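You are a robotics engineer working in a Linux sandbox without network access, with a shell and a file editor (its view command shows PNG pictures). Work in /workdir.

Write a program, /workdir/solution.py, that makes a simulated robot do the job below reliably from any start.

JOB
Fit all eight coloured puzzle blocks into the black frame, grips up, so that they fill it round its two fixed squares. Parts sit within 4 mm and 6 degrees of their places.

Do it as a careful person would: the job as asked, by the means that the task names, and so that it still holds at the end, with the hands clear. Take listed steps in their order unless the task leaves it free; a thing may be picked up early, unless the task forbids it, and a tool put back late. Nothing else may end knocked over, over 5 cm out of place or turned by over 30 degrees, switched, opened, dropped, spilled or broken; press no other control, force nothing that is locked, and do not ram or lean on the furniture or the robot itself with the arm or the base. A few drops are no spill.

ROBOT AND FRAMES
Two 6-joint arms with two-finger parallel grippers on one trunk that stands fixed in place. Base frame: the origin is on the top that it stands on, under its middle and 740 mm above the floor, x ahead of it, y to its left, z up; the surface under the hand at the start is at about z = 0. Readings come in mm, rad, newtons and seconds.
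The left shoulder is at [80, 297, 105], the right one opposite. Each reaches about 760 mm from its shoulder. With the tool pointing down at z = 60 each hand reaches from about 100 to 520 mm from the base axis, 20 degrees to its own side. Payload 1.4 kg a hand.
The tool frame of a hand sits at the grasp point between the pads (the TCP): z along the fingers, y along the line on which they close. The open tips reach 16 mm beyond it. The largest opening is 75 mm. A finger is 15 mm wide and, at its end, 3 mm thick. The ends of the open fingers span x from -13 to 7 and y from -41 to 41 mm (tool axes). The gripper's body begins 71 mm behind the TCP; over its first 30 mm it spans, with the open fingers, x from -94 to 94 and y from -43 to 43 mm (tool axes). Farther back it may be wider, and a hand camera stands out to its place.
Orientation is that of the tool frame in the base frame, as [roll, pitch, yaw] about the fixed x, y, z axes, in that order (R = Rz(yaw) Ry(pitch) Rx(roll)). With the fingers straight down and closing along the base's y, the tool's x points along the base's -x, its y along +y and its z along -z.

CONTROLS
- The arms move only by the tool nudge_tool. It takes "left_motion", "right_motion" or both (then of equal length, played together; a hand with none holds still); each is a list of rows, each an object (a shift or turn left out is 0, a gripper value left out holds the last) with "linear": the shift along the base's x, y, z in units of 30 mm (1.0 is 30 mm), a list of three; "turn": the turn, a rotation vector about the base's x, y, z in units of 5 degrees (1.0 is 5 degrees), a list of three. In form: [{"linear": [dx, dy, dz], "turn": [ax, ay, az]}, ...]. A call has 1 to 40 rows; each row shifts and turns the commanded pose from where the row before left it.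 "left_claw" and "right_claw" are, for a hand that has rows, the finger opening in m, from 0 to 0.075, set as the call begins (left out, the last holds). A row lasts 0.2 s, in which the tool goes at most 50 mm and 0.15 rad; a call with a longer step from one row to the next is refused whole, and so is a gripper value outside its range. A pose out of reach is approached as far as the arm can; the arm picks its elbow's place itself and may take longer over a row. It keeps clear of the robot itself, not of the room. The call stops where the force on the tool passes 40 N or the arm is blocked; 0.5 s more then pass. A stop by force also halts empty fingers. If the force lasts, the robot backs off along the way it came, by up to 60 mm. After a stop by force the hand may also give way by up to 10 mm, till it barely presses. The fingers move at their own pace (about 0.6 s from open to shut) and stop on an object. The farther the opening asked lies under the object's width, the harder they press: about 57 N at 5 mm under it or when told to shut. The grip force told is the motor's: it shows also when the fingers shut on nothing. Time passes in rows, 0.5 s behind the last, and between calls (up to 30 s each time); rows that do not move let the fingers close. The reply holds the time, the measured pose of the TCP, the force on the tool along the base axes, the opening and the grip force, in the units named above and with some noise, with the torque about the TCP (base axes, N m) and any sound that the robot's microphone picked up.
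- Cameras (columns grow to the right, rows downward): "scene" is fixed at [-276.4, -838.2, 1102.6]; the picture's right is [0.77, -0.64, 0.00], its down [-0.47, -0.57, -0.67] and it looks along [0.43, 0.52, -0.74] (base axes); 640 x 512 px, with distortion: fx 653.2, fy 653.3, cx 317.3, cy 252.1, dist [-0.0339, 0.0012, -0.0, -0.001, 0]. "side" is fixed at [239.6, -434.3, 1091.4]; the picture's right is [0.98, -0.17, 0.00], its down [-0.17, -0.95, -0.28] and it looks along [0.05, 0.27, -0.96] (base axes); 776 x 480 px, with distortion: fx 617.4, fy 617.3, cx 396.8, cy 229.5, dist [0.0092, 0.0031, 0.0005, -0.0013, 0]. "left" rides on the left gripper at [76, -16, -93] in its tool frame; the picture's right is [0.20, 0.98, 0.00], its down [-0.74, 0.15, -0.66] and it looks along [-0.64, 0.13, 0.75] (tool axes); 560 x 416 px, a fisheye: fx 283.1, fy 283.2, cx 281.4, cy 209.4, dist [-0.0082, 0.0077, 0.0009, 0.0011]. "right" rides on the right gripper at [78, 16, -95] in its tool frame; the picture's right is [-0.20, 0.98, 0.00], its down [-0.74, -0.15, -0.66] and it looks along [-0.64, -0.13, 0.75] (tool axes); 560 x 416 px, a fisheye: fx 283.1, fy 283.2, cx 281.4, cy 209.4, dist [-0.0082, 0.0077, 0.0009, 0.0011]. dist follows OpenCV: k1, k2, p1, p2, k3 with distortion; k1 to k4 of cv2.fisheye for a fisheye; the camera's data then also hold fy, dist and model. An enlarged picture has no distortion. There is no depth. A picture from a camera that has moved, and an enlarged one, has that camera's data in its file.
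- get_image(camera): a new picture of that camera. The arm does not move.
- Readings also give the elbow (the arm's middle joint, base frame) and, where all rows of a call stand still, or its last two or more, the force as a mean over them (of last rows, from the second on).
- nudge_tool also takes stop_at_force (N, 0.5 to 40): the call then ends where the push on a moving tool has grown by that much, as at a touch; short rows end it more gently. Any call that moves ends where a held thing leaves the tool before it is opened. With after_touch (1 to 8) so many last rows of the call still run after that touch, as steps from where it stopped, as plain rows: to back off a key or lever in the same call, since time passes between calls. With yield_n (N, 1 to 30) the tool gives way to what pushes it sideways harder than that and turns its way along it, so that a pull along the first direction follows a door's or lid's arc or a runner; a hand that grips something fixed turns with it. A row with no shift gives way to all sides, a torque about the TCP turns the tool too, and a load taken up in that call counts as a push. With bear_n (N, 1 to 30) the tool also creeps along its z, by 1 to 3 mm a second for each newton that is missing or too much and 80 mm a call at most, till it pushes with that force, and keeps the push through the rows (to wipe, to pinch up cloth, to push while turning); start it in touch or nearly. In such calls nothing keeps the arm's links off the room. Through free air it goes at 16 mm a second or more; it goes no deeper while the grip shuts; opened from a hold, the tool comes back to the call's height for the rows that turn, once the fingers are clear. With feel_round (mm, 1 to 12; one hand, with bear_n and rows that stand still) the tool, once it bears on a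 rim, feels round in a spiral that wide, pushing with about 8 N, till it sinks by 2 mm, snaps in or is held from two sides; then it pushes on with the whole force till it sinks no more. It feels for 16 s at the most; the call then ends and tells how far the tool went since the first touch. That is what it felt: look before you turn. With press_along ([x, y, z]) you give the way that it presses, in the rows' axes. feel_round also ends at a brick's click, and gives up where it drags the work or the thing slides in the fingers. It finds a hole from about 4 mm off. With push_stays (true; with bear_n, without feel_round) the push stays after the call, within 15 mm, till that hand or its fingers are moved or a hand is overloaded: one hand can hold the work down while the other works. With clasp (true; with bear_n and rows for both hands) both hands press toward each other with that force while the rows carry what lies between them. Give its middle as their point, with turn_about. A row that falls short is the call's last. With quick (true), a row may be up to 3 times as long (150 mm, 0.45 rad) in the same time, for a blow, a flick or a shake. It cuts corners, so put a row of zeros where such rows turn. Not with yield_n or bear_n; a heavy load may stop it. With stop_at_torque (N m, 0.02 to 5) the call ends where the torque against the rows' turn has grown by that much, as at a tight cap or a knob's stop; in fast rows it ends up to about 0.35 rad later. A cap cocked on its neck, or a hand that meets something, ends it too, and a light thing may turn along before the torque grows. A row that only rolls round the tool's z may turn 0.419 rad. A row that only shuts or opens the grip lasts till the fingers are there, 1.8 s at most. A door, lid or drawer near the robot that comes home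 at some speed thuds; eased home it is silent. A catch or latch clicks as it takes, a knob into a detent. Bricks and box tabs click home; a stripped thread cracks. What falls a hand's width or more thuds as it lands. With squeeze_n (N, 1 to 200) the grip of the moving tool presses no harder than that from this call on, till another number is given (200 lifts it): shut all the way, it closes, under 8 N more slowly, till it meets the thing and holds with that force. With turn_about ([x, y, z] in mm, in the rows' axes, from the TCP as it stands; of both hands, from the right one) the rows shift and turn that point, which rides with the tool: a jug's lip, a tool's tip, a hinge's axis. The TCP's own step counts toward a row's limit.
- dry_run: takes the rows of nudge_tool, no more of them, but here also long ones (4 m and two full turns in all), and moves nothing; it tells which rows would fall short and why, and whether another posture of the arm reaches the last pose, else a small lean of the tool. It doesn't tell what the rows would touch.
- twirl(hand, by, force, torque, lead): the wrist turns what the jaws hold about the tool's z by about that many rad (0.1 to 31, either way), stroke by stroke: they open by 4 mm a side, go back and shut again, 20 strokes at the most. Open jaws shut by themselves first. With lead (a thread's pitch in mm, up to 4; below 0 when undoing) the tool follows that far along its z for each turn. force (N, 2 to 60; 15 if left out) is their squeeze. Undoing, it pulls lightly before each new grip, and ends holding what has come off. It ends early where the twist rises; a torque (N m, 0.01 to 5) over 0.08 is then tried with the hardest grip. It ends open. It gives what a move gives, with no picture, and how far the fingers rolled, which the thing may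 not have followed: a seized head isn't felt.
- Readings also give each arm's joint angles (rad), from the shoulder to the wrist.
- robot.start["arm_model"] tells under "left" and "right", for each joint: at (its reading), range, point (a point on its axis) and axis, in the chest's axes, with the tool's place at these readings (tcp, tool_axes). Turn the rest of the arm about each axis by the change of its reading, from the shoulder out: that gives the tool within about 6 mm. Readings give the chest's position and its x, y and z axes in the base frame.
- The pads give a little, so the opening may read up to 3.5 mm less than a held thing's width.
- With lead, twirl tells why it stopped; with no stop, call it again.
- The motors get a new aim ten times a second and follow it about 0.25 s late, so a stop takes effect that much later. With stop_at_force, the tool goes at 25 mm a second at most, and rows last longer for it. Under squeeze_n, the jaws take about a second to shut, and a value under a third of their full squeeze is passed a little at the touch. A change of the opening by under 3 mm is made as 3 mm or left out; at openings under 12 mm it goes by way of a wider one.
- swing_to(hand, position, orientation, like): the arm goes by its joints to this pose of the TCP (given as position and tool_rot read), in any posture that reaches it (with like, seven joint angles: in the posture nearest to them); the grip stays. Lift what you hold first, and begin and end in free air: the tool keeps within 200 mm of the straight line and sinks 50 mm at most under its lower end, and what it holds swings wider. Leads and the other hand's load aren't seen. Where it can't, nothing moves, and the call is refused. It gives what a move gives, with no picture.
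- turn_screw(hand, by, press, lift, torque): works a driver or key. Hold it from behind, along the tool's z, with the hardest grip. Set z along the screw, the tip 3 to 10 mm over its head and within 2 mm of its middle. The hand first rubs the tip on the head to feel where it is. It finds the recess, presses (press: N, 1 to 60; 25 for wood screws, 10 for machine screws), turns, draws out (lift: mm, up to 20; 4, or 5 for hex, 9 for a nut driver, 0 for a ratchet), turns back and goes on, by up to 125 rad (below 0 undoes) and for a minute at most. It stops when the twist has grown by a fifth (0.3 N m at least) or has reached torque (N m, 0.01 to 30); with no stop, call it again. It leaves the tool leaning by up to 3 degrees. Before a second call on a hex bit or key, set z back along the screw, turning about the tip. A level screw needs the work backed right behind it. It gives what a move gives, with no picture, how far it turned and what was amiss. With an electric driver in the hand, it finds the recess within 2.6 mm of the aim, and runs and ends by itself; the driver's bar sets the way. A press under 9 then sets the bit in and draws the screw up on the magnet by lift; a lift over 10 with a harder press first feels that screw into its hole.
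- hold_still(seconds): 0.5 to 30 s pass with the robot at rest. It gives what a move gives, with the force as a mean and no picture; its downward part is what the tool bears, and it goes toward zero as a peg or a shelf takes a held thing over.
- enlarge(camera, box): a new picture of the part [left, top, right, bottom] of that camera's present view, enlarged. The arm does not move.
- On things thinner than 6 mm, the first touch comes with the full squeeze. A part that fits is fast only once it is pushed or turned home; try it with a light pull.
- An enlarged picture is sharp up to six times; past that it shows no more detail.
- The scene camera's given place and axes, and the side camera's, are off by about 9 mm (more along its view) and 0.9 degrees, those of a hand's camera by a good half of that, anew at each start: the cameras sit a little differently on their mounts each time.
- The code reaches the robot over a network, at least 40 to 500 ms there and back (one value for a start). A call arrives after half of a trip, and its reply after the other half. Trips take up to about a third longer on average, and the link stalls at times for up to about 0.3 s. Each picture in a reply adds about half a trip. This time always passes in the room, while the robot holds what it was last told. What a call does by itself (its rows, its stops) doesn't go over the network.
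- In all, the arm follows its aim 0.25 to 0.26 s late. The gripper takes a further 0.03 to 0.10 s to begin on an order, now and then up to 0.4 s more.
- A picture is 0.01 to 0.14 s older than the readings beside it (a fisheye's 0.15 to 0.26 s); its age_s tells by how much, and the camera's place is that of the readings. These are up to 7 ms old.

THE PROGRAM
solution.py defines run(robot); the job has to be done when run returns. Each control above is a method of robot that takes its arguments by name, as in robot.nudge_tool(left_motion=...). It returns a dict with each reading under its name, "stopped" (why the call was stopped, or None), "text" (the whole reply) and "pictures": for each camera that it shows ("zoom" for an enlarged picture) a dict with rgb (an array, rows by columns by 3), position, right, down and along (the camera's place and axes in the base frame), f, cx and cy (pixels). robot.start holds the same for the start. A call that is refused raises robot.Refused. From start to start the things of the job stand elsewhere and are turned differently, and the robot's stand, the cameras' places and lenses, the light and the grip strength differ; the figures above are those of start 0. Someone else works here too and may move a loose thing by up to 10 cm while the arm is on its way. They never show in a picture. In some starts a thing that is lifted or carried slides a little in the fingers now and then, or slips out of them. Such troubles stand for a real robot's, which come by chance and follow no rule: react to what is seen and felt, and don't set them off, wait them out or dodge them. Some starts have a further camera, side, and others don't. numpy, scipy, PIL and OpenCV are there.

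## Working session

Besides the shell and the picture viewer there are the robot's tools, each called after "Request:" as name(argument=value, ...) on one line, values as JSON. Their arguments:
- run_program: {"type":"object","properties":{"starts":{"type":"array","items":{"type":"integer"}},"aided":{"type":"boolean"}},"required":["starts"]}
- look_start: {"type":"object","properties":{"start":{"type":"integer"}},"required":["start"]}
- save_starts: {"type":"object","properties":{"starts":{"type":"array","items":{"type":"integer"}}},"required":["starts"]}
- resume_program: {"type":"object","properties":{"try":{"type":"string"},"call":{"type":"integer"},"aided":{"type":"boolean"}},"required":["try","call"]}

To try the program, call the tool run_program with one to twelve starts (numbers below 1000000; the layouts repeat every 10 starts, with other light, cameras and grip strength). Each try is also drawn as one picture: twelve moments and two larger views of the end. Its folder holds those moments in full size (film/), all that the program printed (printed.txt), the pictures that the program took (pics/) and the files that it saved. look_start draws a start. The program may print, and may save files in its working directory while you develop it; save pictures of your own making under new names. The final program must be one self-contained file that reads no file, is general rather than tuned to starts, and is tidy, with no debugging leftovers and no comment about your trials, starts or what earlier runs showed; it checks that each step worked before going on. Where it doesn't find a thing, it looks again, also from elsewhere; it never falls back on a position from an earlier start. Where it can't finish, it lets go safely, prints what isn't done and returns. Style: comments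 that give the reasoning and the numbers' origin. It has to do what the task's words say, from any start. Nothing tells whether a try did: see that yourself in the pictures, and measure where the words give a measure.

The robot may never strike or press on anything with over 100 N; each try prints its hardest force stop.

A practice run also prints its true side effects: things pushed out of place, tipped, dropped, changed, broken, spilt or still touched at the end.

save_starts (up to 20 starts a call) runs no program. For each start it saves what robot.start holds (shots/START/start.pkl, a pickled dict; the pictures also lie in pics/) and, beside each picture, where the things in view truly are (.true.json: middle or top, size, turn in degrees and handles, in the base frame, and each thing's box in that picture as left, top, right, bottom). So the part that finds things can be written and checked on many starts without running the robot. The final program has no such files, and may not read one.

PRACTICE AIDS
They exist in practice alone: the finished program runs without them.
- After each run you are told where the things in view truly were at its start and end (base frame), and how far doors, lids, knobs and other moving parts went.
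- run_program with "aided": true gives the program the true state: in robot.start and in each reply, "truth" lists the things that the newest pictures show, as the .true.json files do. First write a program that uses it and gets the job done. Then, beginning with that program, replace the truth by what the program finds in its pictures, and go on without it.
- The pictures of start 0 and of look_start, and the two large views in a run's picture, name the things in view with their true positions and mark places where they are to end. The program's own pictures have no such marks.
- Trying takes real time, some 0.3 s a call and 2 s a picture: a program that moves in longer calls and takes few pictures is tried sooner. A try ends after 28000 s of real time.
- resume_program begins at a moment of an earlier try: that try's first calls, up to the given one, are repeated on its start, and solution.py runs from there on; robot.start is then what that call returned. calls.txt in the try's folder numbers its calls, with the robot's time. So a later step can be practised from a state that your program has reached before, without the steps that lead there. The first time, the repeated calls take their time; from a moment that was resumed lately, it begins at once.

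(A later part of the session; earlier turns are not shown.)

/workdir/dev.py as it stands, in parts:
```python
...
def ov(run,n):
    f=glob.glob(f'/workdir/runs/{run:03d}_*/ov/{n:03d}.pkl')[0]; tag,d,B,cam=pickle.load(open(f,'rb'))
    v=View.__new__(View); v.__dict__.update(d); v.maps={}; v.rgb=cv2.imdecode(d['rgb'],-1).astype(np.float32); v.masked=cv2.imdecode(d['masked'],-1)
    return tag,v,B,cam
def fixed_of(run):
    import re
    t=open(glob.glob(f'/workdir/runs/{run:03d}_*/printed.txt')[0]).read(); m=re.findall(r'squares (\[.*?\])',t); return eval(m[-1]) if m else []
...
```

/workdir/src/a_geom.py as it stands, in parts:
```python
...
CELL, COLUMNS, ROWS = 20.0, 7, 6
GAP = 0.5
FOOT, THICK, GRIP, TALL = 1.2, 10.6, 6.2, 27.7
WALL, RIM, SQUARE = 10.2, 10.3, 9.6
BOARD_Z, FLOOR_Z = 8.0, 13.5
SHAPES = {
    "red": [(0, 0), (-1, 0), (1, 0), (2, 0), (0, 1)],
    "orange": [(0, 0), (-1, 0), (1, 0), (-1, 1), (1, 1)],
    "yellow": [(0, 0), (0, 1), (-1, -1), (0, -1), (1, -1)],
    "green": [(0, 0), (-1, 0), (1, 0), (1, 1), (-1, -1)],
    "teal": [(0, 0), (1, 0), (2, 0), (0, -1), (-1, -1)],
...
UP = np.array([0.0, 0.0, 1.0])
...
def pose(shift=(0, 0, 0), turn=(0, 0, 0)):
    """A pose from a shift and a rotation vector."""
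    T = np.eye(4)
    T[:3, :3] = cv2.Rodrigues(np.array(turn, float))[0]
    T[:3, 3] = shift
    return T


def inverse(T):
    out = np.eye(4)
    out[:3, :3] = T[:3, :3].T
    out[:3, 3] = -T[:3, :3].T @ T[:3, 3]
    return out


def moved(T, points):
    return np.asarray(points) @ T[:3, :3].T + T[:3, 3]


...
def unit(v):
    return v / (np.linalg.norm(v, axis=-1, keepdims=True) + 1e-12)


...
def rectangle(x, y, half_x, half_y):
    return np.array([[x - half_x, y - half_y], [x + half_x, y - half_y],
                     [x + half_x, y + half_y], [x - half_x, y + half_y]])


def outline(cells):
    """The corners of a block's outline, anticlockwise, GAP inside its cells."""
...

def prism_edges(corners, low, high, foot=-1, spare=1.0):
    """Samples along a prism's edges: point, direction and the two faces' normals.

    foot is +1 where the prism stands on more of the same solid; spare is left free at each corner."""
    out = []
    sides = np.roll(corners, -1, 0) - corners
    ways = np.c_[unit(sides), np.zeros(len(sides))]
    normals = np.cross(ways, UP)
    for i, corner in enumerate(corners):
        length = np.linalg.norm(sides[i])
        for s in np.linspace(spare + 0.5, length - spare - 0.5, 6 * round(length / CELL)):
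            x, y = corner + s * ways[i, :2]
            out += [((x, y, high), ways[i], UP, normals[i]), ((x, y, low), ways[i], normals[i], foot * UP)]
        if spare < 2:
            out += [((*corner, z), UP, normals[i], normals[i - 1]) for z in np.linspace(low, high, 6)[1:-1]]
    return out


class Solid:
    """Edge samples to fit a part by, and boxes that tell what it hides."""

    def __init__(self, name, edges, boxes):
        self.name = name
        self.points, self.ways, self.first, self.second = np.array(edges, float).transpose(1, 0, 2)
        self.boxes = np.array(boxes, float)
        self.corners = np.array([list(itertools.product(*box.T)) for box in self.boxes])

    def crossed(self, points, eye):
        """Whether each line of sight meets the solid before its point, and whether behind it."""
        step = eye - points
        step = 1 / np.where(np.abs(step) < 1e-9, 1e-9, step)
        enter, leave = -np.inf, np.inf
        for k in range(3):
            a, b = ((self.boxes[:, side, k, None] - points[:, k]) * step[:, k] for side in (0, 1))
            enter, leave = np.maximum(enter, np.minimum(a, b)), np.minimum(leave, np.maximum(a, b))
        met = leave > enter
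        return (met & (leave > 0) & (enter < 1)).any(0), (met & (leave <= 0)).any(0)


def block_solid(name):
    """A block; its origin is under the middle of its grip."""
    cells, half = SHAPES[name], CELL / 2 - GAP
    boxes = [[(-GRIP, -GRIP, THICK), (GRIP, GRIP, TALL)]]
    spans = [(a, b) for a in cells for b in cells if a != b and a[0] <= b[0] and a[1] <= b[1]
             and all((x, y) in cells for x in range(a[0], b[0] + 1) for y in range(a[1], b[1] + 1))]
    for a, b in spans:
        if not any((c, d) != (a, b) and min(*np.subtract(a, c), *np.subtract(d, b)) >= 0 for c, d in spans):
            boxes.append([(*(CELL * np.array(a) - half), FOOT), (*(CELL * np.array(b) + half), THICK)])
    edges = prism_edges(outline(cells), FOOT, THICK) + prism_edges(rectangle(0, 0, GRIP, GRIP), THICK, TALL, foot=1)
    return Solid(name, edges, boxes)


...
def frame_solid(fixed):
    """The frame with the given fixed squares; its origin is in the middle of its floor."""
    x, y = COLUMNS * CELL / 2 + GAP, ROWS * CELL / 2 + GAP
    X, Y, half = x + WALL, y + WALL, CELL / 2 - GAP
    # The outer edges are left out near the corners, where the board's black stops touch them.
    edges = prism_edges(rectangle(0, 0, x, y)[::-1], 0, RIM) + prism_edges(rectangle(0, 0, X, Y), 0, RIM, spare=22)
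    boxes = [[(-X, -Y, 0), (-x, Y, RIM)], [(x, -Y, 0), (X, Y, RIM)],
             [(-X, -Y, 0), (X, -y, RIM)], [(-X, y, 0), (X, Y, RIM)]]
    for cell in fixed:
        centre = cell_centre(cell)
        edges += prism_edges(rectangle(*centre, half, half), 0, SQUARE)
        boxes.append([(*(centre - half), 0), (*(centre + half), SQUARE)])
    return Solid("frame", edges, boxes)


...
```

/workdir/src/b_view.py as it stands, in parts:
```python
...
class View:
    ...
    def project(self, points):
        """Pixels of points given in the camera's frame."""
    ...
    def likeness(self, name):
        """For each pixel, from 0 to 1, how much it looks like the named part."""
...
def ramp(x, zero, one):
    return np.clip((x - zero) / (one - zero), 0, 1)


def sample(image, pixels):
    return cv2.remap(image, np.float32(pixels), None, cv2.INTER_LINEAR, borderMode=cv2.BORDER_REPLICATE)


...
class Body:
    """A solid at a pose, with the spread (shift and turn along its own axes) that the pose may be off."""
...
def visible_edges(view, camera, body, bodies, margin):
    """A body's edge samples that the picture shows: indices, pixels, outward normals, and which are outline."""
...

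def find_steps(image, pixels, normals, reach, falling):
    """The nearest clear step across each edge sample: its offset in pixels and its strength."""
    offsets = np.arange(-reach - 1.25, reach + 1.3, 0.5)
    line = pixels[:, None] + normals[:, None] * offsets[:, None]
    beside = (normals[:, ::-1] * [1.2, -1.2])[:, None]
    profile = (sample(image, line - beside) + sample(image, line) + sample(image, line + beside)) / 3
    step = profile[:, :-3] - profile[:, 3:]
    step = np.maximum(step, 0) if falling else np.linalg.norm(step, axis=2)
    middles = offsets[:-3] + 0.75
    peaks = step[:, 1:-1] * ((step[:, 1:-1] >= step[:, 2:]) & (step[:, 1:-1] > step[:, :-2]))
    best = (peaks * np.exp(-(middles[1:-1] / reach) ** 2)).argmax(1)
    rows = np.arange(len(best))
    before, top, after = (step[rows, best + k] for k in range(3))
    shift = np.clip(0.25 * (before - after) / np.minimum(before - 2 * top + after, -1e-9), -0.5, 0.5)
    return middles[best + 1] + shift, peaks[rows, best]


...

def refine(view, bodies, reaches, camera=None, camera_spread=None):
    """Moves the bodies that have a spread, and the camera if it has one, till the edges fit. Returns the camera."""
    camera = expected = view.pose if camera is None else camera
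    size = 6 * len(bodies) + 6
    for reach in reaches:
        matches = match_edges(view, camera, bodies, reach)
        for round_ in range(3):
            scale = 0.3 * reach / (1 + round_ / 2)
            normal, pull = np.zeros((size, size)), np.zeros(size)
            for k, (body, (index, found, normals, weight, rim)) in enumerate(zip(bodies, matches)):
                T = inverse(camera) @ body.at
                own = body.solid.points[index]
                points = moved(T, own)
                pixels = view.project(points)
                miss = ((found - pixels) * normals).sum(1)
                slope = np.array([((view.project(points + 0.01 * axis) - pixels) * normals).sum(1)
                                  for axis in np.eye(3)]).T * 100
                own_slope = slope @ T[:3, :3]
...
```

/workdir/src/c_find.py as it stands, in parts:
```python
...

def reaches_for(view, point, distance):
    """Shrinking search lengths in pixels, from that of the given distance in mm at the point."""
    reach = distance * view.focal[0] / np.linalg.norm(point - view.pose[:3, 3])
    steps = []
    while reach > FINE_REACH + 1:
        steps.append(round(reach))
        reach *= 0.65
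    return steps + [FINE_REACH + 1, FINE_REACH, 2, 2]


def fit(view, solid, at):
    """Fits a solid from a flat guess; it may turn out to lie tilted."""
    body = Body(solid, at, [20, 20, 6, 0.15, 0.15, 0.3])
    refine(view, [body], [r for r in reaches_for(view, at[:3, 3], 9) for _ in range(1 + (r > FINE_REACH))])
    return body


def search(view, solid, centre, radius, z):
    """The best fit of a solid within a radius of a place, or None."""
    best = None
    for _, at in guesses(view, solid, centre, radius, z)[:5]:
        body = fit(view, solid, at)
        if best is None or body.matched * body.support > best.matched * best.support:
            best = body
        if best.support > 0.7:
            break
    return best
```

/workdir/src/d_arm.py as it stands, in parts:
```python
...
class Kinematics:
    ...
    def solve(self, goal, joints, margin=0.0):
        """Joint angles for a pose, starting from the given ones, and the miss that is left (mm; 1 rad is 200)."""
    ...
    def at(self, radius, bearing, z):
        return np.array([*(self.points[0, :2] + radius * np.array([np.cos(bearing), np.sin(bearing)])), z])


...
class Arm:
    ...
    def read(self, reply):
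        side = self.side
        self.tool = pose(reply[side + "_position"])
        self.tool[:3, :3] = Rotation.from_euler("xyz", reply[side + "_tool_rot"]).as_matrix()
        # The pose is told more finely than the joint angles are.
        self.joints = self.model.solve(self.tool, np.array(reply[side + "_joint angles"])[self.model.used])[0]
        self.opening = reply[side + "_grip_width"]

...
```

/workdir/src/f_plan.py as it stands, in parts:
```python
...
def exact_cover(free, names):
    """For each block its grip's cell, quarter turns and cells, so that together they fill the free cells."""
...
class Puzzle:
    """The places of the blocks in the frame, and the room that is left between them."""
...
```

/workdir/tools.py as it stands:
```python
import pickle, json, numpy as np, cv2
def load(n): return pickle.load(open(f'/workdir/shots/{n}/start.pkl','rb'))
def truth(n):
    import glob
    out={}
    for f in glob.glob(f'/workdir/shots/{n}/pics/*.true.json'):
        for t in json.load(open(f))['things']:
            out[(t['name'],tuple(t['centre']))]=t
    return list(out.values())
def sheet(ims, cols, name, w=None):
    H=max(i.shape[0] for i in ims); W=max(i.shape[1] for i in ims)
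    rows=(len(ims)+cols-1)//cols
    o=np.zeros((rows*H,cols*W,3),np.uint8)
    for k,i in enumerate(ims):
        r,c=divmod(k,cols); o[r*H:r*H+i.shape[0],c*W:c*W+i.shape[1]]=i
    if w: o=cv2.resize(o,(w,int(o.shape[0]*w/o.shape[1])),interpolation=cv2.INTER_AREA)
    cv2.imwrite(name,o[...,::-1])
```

View /workdir/view/s.png

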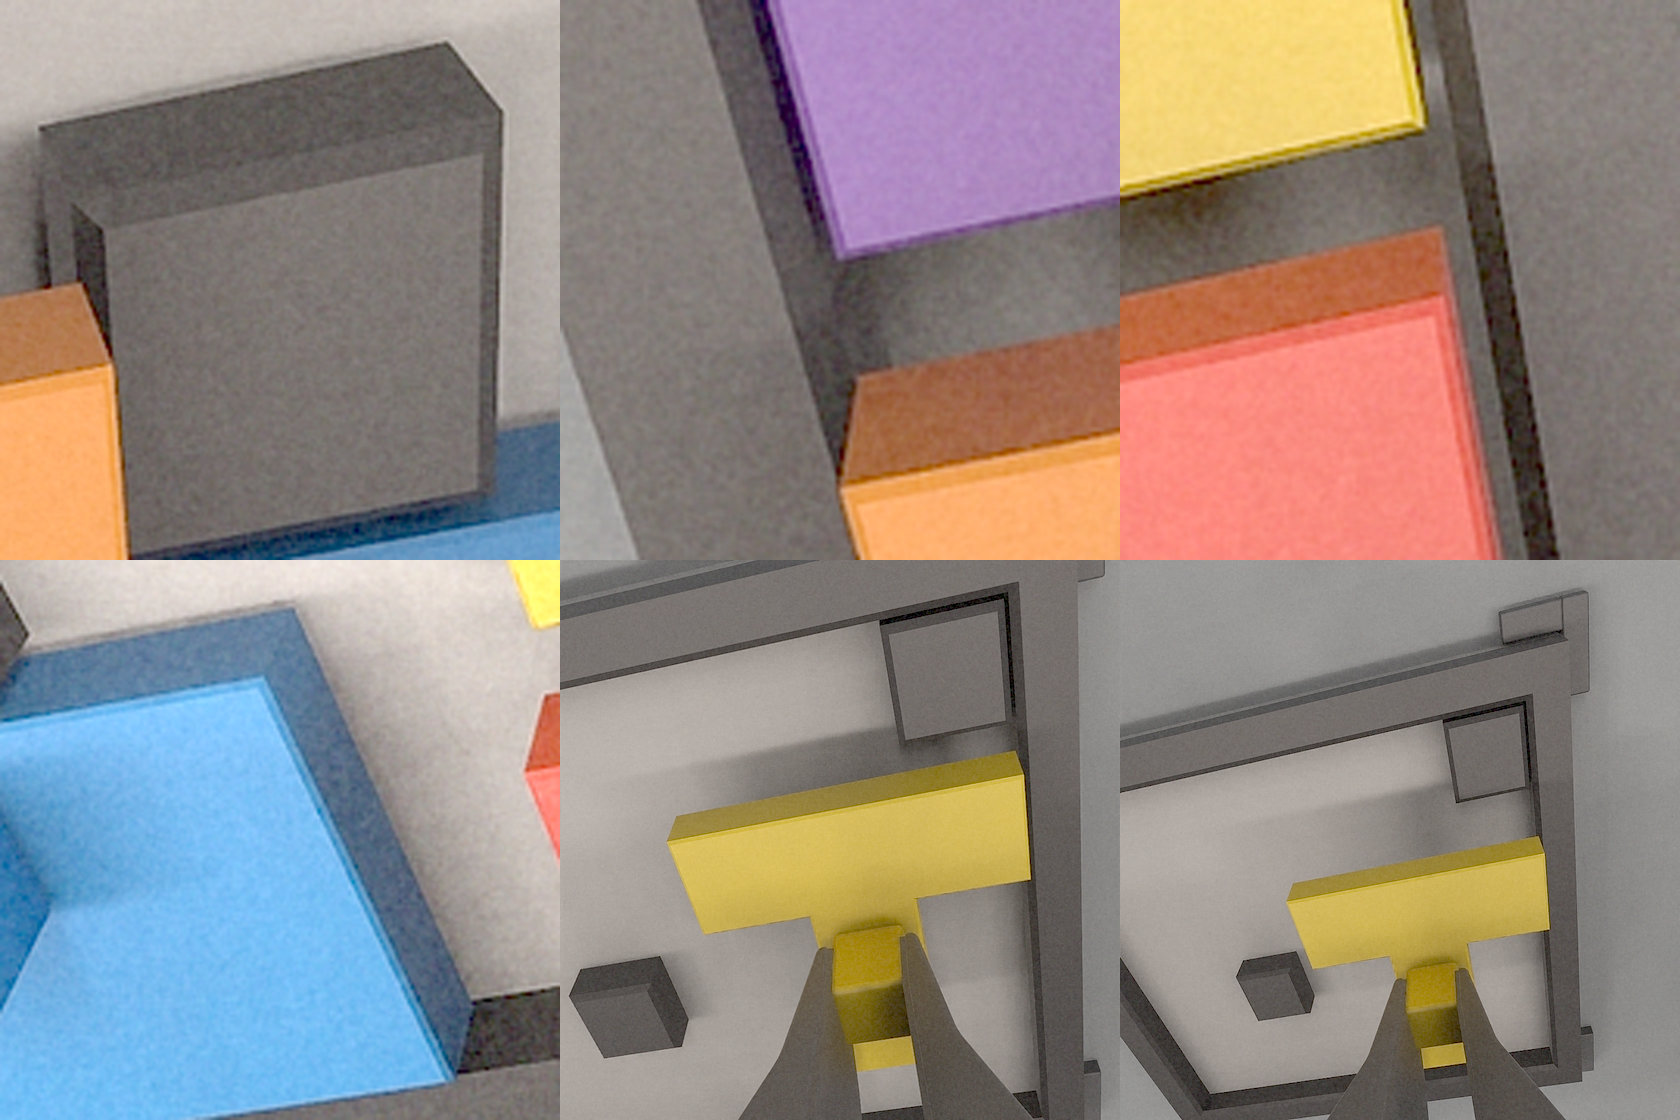

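```bash
cd /workdir; python - <<'E'
s=open('src/a_geom.py').read()
s=s.replace('''FOOT, THICK, GRIP, TALL = 1.2, 10.6, 6.2, 27.7
WALL, RIM, SQUARE = 10.2, 10.3, 9.6
BOARD_Z, FLOOR_Z = 8.0, 13.5
''','''FOOT, THICK, GRIP, TALL = 1.2, 10.6, 6.2, 27.7
WALL, RIM, BEVEL = 10.0, 11.0, 1.5
BOARD_Z, FLOOR_Z = 8.0, 13.0
''')
a=s.index('def prism_edges'); b=s.index('class Solid')
s=s[:a]+'''def ring_edges(corners, z, face=1, spare=1.5):
    """Samples round a level ring: point, direction and the normals of the two faces that meet there.

    face is -1 for a ring under its side; spare is left free at each corner."""
    out = []
    for corner, side in zip(corners, np.roll(corners, -1, 0) - corners):
        length, way = np.linalg.norm(side), np.r_[unit(side), 0]
        out += [(np.r_[corner, z] + s * way, way, face * UP, np.cross(way, UP))
                for s in np.linspace(spare, length - spare, 7 * round(length / CELL))]
    return out


def post_edges(corners, low, high):
    """The same for the upright edges at a ring's corners."""
    normals = np.cross(np.c_[unit(np.roll(corners, -1, 0) - corners), np.zeros(len(corners))], UP)
    return [((*corner, z), UP, normals[i], normals[i - 1])
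            for i, corner in enumerate(corners) for z in np.linspace(low, high, 6)[1:-1]]


'''+s[b:]
s=s.replace('''    edges = prism_edges(outline(cells), FOOT, THICK) + prism_edges(rectangle(0, 0, GRIP, GRIP), THICK, TALL, foot=1)
''','''    body, grip = outline(cells), rectangle(0, 0, GRIP, GRIP)
    edges = ring_edges(body, FOOT, -1) + ring_edges(body, THICK) + post_edges(body, FOOT, THICK)
    edges += ring_edges(grip, TALL) + post_edges(grip, THICK, TALL)
''')
a=s.index('    # The outer edges are left'); b=s.index('    return Solid("frame"')
s=s[:a]+'''    inner, outer, side = rectangle(0, 0, x, y)[::-1], rectangle(0, 0, X, Y), RIM - BEVEL
    edges = ring_edges(inner, 0, -1) + ring_edges(inner, side)
    edges += ring_edges(rectangle(0, 0, x + BEVEL, y + BEVEL)[::-1], RIM)
    # The outer edges are left out near the corners, where the board's black stops touch them.
    edges += ring_edges(outer, 0, -1, spare=22) + ring_edges(outer, RIM, spare=22)
    boxes = []
    for inset, top in ((0, side), (BEVEL, RIM)):
        boxes += [[(-X, -Y, 0), (-x - inset, Y, top)], [(x + inset, -Y, 0), (X, Y, top)],
                  [(-X, -Y, 0), (X, -y - inset, top)], [(-X, y + inset, 0), (X, Y, top)]]
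        for centre in map(cell_centre, fixed):
            boxes.append([(*(centre - half + inset), 0), (*(centre + half - inset), top)])
            edges += ring_edges(rectangle(*centre, half - inset, half - inset), top)
    for centre in map(cell_centre, fixed):
        edges += ring_edges(rectangle(*centre, half, half), 0, -1) + post_edges(rectangle(*centre, half, half), 0, side)
'''+s[b:]
open('src/a_geom.py','w').write(s)
s=open('src/g_job.py').read().replace('SQUARE)','RIM)'); open('src/g_job.py','w').write(s)

s=open('src/b_view.py').read()
a=s.index('def find_steps'); b=s.index('def refine')
s=s[:a]+'''def steps_across(image, pixels, normals, reach):
    """How much the image falls outward across each edge sample, at offsets half a pixel apart."""
    offsets = np.arange(-reach - 1.25, reach + 1.3, 0.5)
    line = pixels[:, None] + normals[:, None] * offsets[:, None]
    beside = (normals[:, ::-1] * [1.2, -1.2])[:, None]
    profile = (sample(image, line - beside) + sample(image, line) + sample(image, line + beside)) / 3
    return offsets[:-3] + 0.75, profile[:, :-3] - profile[:, 3:]


def nearest_peaks(offsets, steps, expected, width):
    """The clearest step near each expected offset: where it is, and how strong."""
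    peaks = steps[:, 1:-1] * ((steps[:, 1:-1] >= steps[:, 2:]) & (steps[:, 1:-1] > steps[:, :-2]))
    apart = np.abs(offsets[1:-1] - np.reshape(expected, (-1, 1))) / width
    peaks = peaks * (apart <= 1)
    best, rows = (peaks * np.exp(-apart ** 2)).argmax(1), np.arange(len(steps))
    before, top, after = (steps[rows, best + k] for k in range(3))
    shift = np.clip(0.25 * (before - after) / np.minimum(before - 2 * top + after, -1e-9), -0.5, 0.5)
    return offsets[best + 1] + shift, peaks[rows, best]


def consensus(offsets, evidence, normals, reach):
    """The shift in the picture that puts most edge samples on a step, as an offset for each.

    Taken one by one, samples would settle on whichever of several parallel edges lies nearest."""
    shifts = np.array([s for s in itertools.product(np.arange(-reach, reach + 1), repeat=2) if np.hypot(*s) <= reach])
    columns = np.rint((shifts @ normals.T - offsets[0]) * 2).astype(int)
    smooth = cv2.GaussianBlur(evidence, (9, 1), 2)
    scores = smooth[np.arange(len(normals)), columns].sum(1) * (1 - 0.1 * (shifts ** 2).sum(1) / reach ** 2)
    return normals @ shifts[scores.argmax()]


def match_edges(view, camera, bodies, reach, coarse):
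    """Pairs each body's visible edge samples with places in the picture, up to `reach` pixels off.

    Coarse matching follows only the outline in the part's own colour, which nothing else is mistaken
    for. Fine matching takes every edge, save those that have another too close beside them."""
    edges = [visible_edges(view, camera, body, bodies, 3) for body in bodies]
    all_pixels, all_normals = (np.concatenate([e[k] for e in edges]) for k in (1, 2))
    tree = cKDTree(all_pixels)
    matches = []
    for body, (index, pixels, normals, rim) in zip(bodies, edges):
        keep = body.solid.first[index, 2] > 0.5 if body.solid.name == "white" else rim
        if len(index) and not coarse:
            near = np.minimum(tree.query(pixels, 8, distance_upper_bound=8)[1], len(all_pixels) - 1)
            apart = all_pixels[near] - pixels[:, None]
            across = np.abs((apart * normals[:, None]).sum(2))
            parallel = np.abs((all_normals[near] * normals[:, None]).sum(2)) > 0.9
            keep = ~(parallel & (across > 0.3) & (across < 3) & (np.linalg.norm(apart, axis=2) < 8)).any(1)
        index, pixels, normals = index[keep], pixels[keep], normals[keep]
        offset = weight = np.zeros(0)
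        if len(index) and coarse:
            offsets, steps = steps_across(view.likeness(body.solid.name), pixels, normals, reach)
            offset, strength = nearest_peaks(offsets, np.maximum(steps, 0), 0, reach)
            weight = ramp(strength, 0.08, 0.3)
        elif len(index):
            offsets, steps = steps_across(view.rgb, pixels, normals, reach)
            steps = np.linalg.norm(steps, axis=2)
            expected = consensus(offsets, np.sqrt(ramp(steps, 4, 60)), normals, reach) if reach > 3 else 0
            offset, strength = nearest_peaks(offsets, steps, expected, min(reach, 3))
            weight = ramp(strength, 4, 25)
        matches.append((index, pixels + normals * offset[:, None], normals, weight))
    return matches


'''+s[b:]
s=s.replace('''def refine(view, bodies, reaches, camera=None, camera_spread=None):''','''def refine(view, bodies, reaches, camera=None, camera_spread=None, coarse=False):''')
s=s.replace("matches = match_edges(view, camera, bodies, reach)","matches = match_edges(view, camera, bodies, reach, coarse)")
s=s.replace("(index, found, normals, weight, rim)","(index, found, normals, weight)")
s=s.replace("scale = 0.3 * reach / (1 + round_ / 2)","scale = 0.3 * reach / (1 + round_ * (0.5 if coarse else 0.2 * reach))")
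open('src/b_view.py','w').write(s)

s=open('src/c_find.py').read()
a=s.index('def reaches_for'); b=s.index('def search')
s=s[:a]+'''def reaches_for(view, point, distance):
    """For something up to a distance off at a point: the search lengths in pixels, coarse and fine."""
    per_mm = view.focal[0] / np.linalg.norm(point - view.pose[:3, 3])
    coarse = [round(distance * per_mm * 0.7 ** k) + 2 for k in range(9) if distance * 0.7 ** k > 1.8]
    return coarse, [round(2.5 * per_mm) + 1, 3, 2, 2]


def fit(view, solid, at, spread=(20, 20, 6, 0.15, 0.15, 0.3), distance=10):
    """Fits one solid. Left out, the spread is that of a flat guess, which may turn out to lie tilted."""
    body = Body(solid, at, spread)
    coarse, fine = reaches_for(view, at[:3, 3], distance)
    refine(view, [body], coarse, coarse=True)
    refine(view, [body], fine)
    return body


'''+s[b:]
open('src/c_find.py','w').write(s)
E
cat > t12.py <<'E'
# bundle calibration of visual geometry from sight pictures
from dev import *
import dev, sys
run=8; FX=fixed_of(run)
names=['FOOT','THICK','GRIP','TALL','GAP','WALL','RIM','BEVEL']; g=np.array([getattr(dev,n) for n in names],float)
def solids(g):
    for n,x in zip(names,g): setattr(dev,n,x)
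    S={n:block_solid(n) for n in SHAPES}; dev.GAP=.5; S['frame']=frame_solid(FX); return S
items=[]
for n in range(8,158):
    tag,v,B,cam=ov(run,n)
    if tag=='sight' and (not any(b[3] for b in B) or n%6==0):
        items.append([n,v,[Body(None,at,None if nm=='frame' else [1,1,1,.03,.03,.03] if h else [1,1,.001,1e-5,1e-5,.03],h) for nm,at,ex,h,s,m in B],cam,[b[0] for b in B]])
print(len(items))
for it in range(4):
    S=solids(g); D=[solids(g+.01*e) for e in np.eye(len(g))]; H=np.zeros((len(g),)*2); p=np.zeros(len(g)); allres=[]
    for item in items:
        n,v,bodies,cam,nms=item
        for b,nm in zip(bodies,nms): b.solid=S[nm]
        cam=item[3]=refine(v,bodies,[8,3,2] if it<2 else [2,2],cam,[5,5,5,.05,.05,.05])
        A=[];y=[];W=[]
        for k,(b,nm,(i,f,nr,w)) in enumerate(zip(bodies,nms,match_edges(v,cam,bodies,3,False))):
            res=lambda s,T,c:((f-v.project(moved(inverse(c)@T,s.points[i])))*nr).sum(1)
            e=res(b.solid,b.at,cam); J=np.zeros((len(e),len(g)+6+6*len(bodies)))
            for a in range(len(g)): J[:,a]=(e-res(D[a][nm],b.at,cam))/.01
            for j in range(6):
                d=np.eye(6)[j]*1e-4; P=pose(d[:3],d[3:]); J[:,len(g)+j]=(e-res(b.solid,b.at,cam@P))/1e-4
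                if nm!='frame' and (b.held or j in(0,1,5)): J[:,len(g)+6+6*k+j]=(e-res(b.solid,b.at@P,cam))/1e-4
            A.append(J);y.append(e);W.append(w)
        A=np.vstack(A);y=np.concatenate(y);W=np.concatenate(W)/(1+(y/.8)**2); allres.append(y)
        h=A.T@(A*W[:,None])+1e-3*np.eye(A.shape[1]); q=A.T@(W*y); m=len(g); K=np.linalg.solve(h[m:,m:],h[m:,:m]).T
        H+=h[:m,:m]-K@h[m:,:m]; p+=q[:m]-K@q[m:]
    g=g+1.3*np.linalg.solve(H,p); print(dict(zip(names,g.round(2))).values(),np.median(np.abs(np.concatenate(allres))).round(3))
P=Puzzle(FX,exact_cover(set(itertools.product(range(7),range(6)))-set(FX),list(SHAPES)))
np.set_printoptions(precision=1)
for n,v,bodies,cam,nms in items: print(n,' '.join(f'{nm[0]}{P.offset(nm,b.at)*[1,1,57]}' for b,nm in zip(bodies,nms) if nm!='frame' and not b.held)[:150])
E
python t12.py
```

```text
30
dict_values([np.float64(1.27), np.float64(10.65), np.float64(6.24), np.float64(27.64), np.float64(0.46), np.float64(10.03), np.float64(11.01), np.float64(1.42)]) 0.141
dict_values([np.float64(1.27), np.float64(10.63), np.float64(6.27), np.float64(27.56), np.float64(0.43), np.float64(9.99), np.float64(11.03), np.float64(1.39)]) 0.139
dict_values([np.float64(1.21), np.float64(10.56), np.float64(6.29), np.float64(27.47), np.float64(0.42), np.float64(9.97), np.float64(11.04), np.float64(1.37)]) 0.14
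dict_values([np.float64(1.2), np.float64(10.55), np.float64(6.31), np.float64(27.43), np.float64(0.41), np.float64(9.95), np.float64(11.05), np.float64(1.35)]) 0.138
12 
16 y[-0.3 -1.4 -0.2]
17 y[-0.3 -1.4 -0.1]
24 y[-0.4 -1.6 -0.1]
30 y[-0.6 -1.6 -0.2]
33 y[-0.6 -1.4 -0.2] p[ 0.2  0.2 -0.4]
34 y[-0.4 -1.5 -0. ] p[ 0.3  0.2 -0.5]
42 y[-0.2 -2.  -0.1] p[ 0.5 -0.1 -0.6]
46 y[-0.4 -1.7 -0.1] p[ 0.3 -0.  -0.4] b[ 0.4 -0.3 -0.5]
47 y[-0.3 -1.5 -0.1] p[ 0.4  0.3 -0.4] b[ 0.5 -0.1 -0.4]
60 y[-0.6 -1.6 -0.2] p[ 0.2 -0.1 -0.5] b[ 0.4 -0.4 -0.4]
66 y[-0.6 -1.6 -0.2] p[ 0.2 -0.1 -0.4] b[ 0.3 -0.3 -0.4]
69 y[-0.4 -1.7 -0.1] p[ 0.2 -0.  -0.5] b[ 0.4 -0.4 -0.5] o[ 0.2 -0.5  0.1]
70 y[-0.9 -1.8 -0.2] p[ 0.1 -0.5 -0.4] b[ 0.1 -0.5 -0.5] o[ 0.3 -0.8 -0. ]
78 y[-0.3 -1.4 -0.2] p[ 0.3  0.3 -0.4] b[ 0.5 -0.3 -0.5] o[ 0.3 -0.2 -0.1]
84 y[-0.2 -1.5 -0.2] p[ 0.3  0.3 -0.4] b[-0.1 -0.1 -0.4] o[0.2 0.5 0. ]
86 y[-0.4 -1.4 -0.2] p[ 0.2  0.4 -0.5] b[ 0.4 -0.2 -0.5] o[ 0.2 -0.2 -0.2] t[ 0.  -0.5 -1.2]
87 y[-0.3 -1.4 -0.2] p[ 0.2  0.3 -0.3] b[ 0.5 -0.2 -0.4] o[ 0.2  0.3 -0.1] t[ 0.1 -0.5 -1.2]
102 y[-0.5 -1.3 -0.1] p[ 0.5  0.8 -0.3] b[ 0.5 -0.2 -0.4] o[ 0.3  0.3 -0. ] t[ 0.1 -0.6 -1.3]
108 y[-0.4 -1.3 -0.2] p[ 0.5  0.8 -0.3] b[ 0.5 -0.3 -0.4] o[ 0.5  0.1 -0. ] t[ 0.2 -0.6 -1.2]
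114 y[-0.3 -0.3  0.1] p[ 0.5  0.8 -0.3] b[ 0.6 -0.4 -0.4] o[ 0.7 -0.3 -0.4] t[ 0.1 -0.2 -0.8]
115 y[-0.3 -0.1 -0. ] p[ 0.5  0.8 -0.3] b[ 0.5 -0.3 -0.4] o[ 0.2 -0.4 -0. ] t[ 0.2 -0.3 -0.7] r[0.4 0.1 0. ]
116 y[-0.3  0.  -0. ] p[ 0.4  0.3 -0.4] b[ 0.5 -0.3 -0.5] o[ 0.2 -0.4  0.1] t[ 0.2 -0.3 -0.7] r[0.4 0.3 0.1]
126 y[-0.2 -0.2 -0.1] p[ 0.6  0.3 -0.1] b[ 0.7 -0.3 -0.5] o[ 0.5 -0.4 -0. ] t[ 0.6 -0.3  0.1] r[0.3 0.4 0.2]
130 y[-0.4  0.5 -0.1] p[ 0.2  0.1 -0.3] b[ 0.1 -0.3 -0.3] o[ 0.2 -0.5 -0. ] t[-0.  -0.3 -0.1] r[0.3 1.4 0.3] g[-0.4  1.3  0.8]
131 y[-0.1 -0.5 -0.3] p[ 0.5 -0.9 -0.4] b[ 0.7 -1.2  0. ] o[ 0.6 -1.5  0.4] t[ 0.6 -1.1 -0.3] r[0.5 0.6 0.5] g[0.2 0.5 0.9]
144 y[-0.3  0.5  0.2] p[0.3 0.3 0.5] b[ 0.4 -0.2 -0.1] o[ 0.3 -0.3  0.2] t[ 0.2 -0.   0. ] r[ 0.6  1.4 -0.2] g[-0.3  1.4  0.8]
150 y[-0.1  0.4 -0.1] p[-0.2  0.6 -0.2] b[ 0.8 -0.3 -0.3] o[ 0.8 -0.3  0.4] t[0.4 0.1 0.4] r[0.8 1.5 0. ] g[-0.1  1.3  0.7]
156 y[-0.4  0.8 -0.7] p[-0.8  0.8 -0. ] b[ 0.3 -0.3 -0.2] o[ 0.3 -0.3 -0.1] t[ 0.4  0.8 -0. ] r[ 0.4  1.1 -0.3] g[-0.4  1.1  0.5] w[-0.9  0.8  0.6]
157 y[-0.4  0.8 -0.4] p[-0.8  0.9 -0.4] b[0.5 0.  0.2] o[ 0.4 -0.4 -0.1] t[ 0.5  0.9 -0.2] r[ 0.5  1.4 -0.2] g[-0.3  1.2  0.6] w[-0.9  0.9  0.5]
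```

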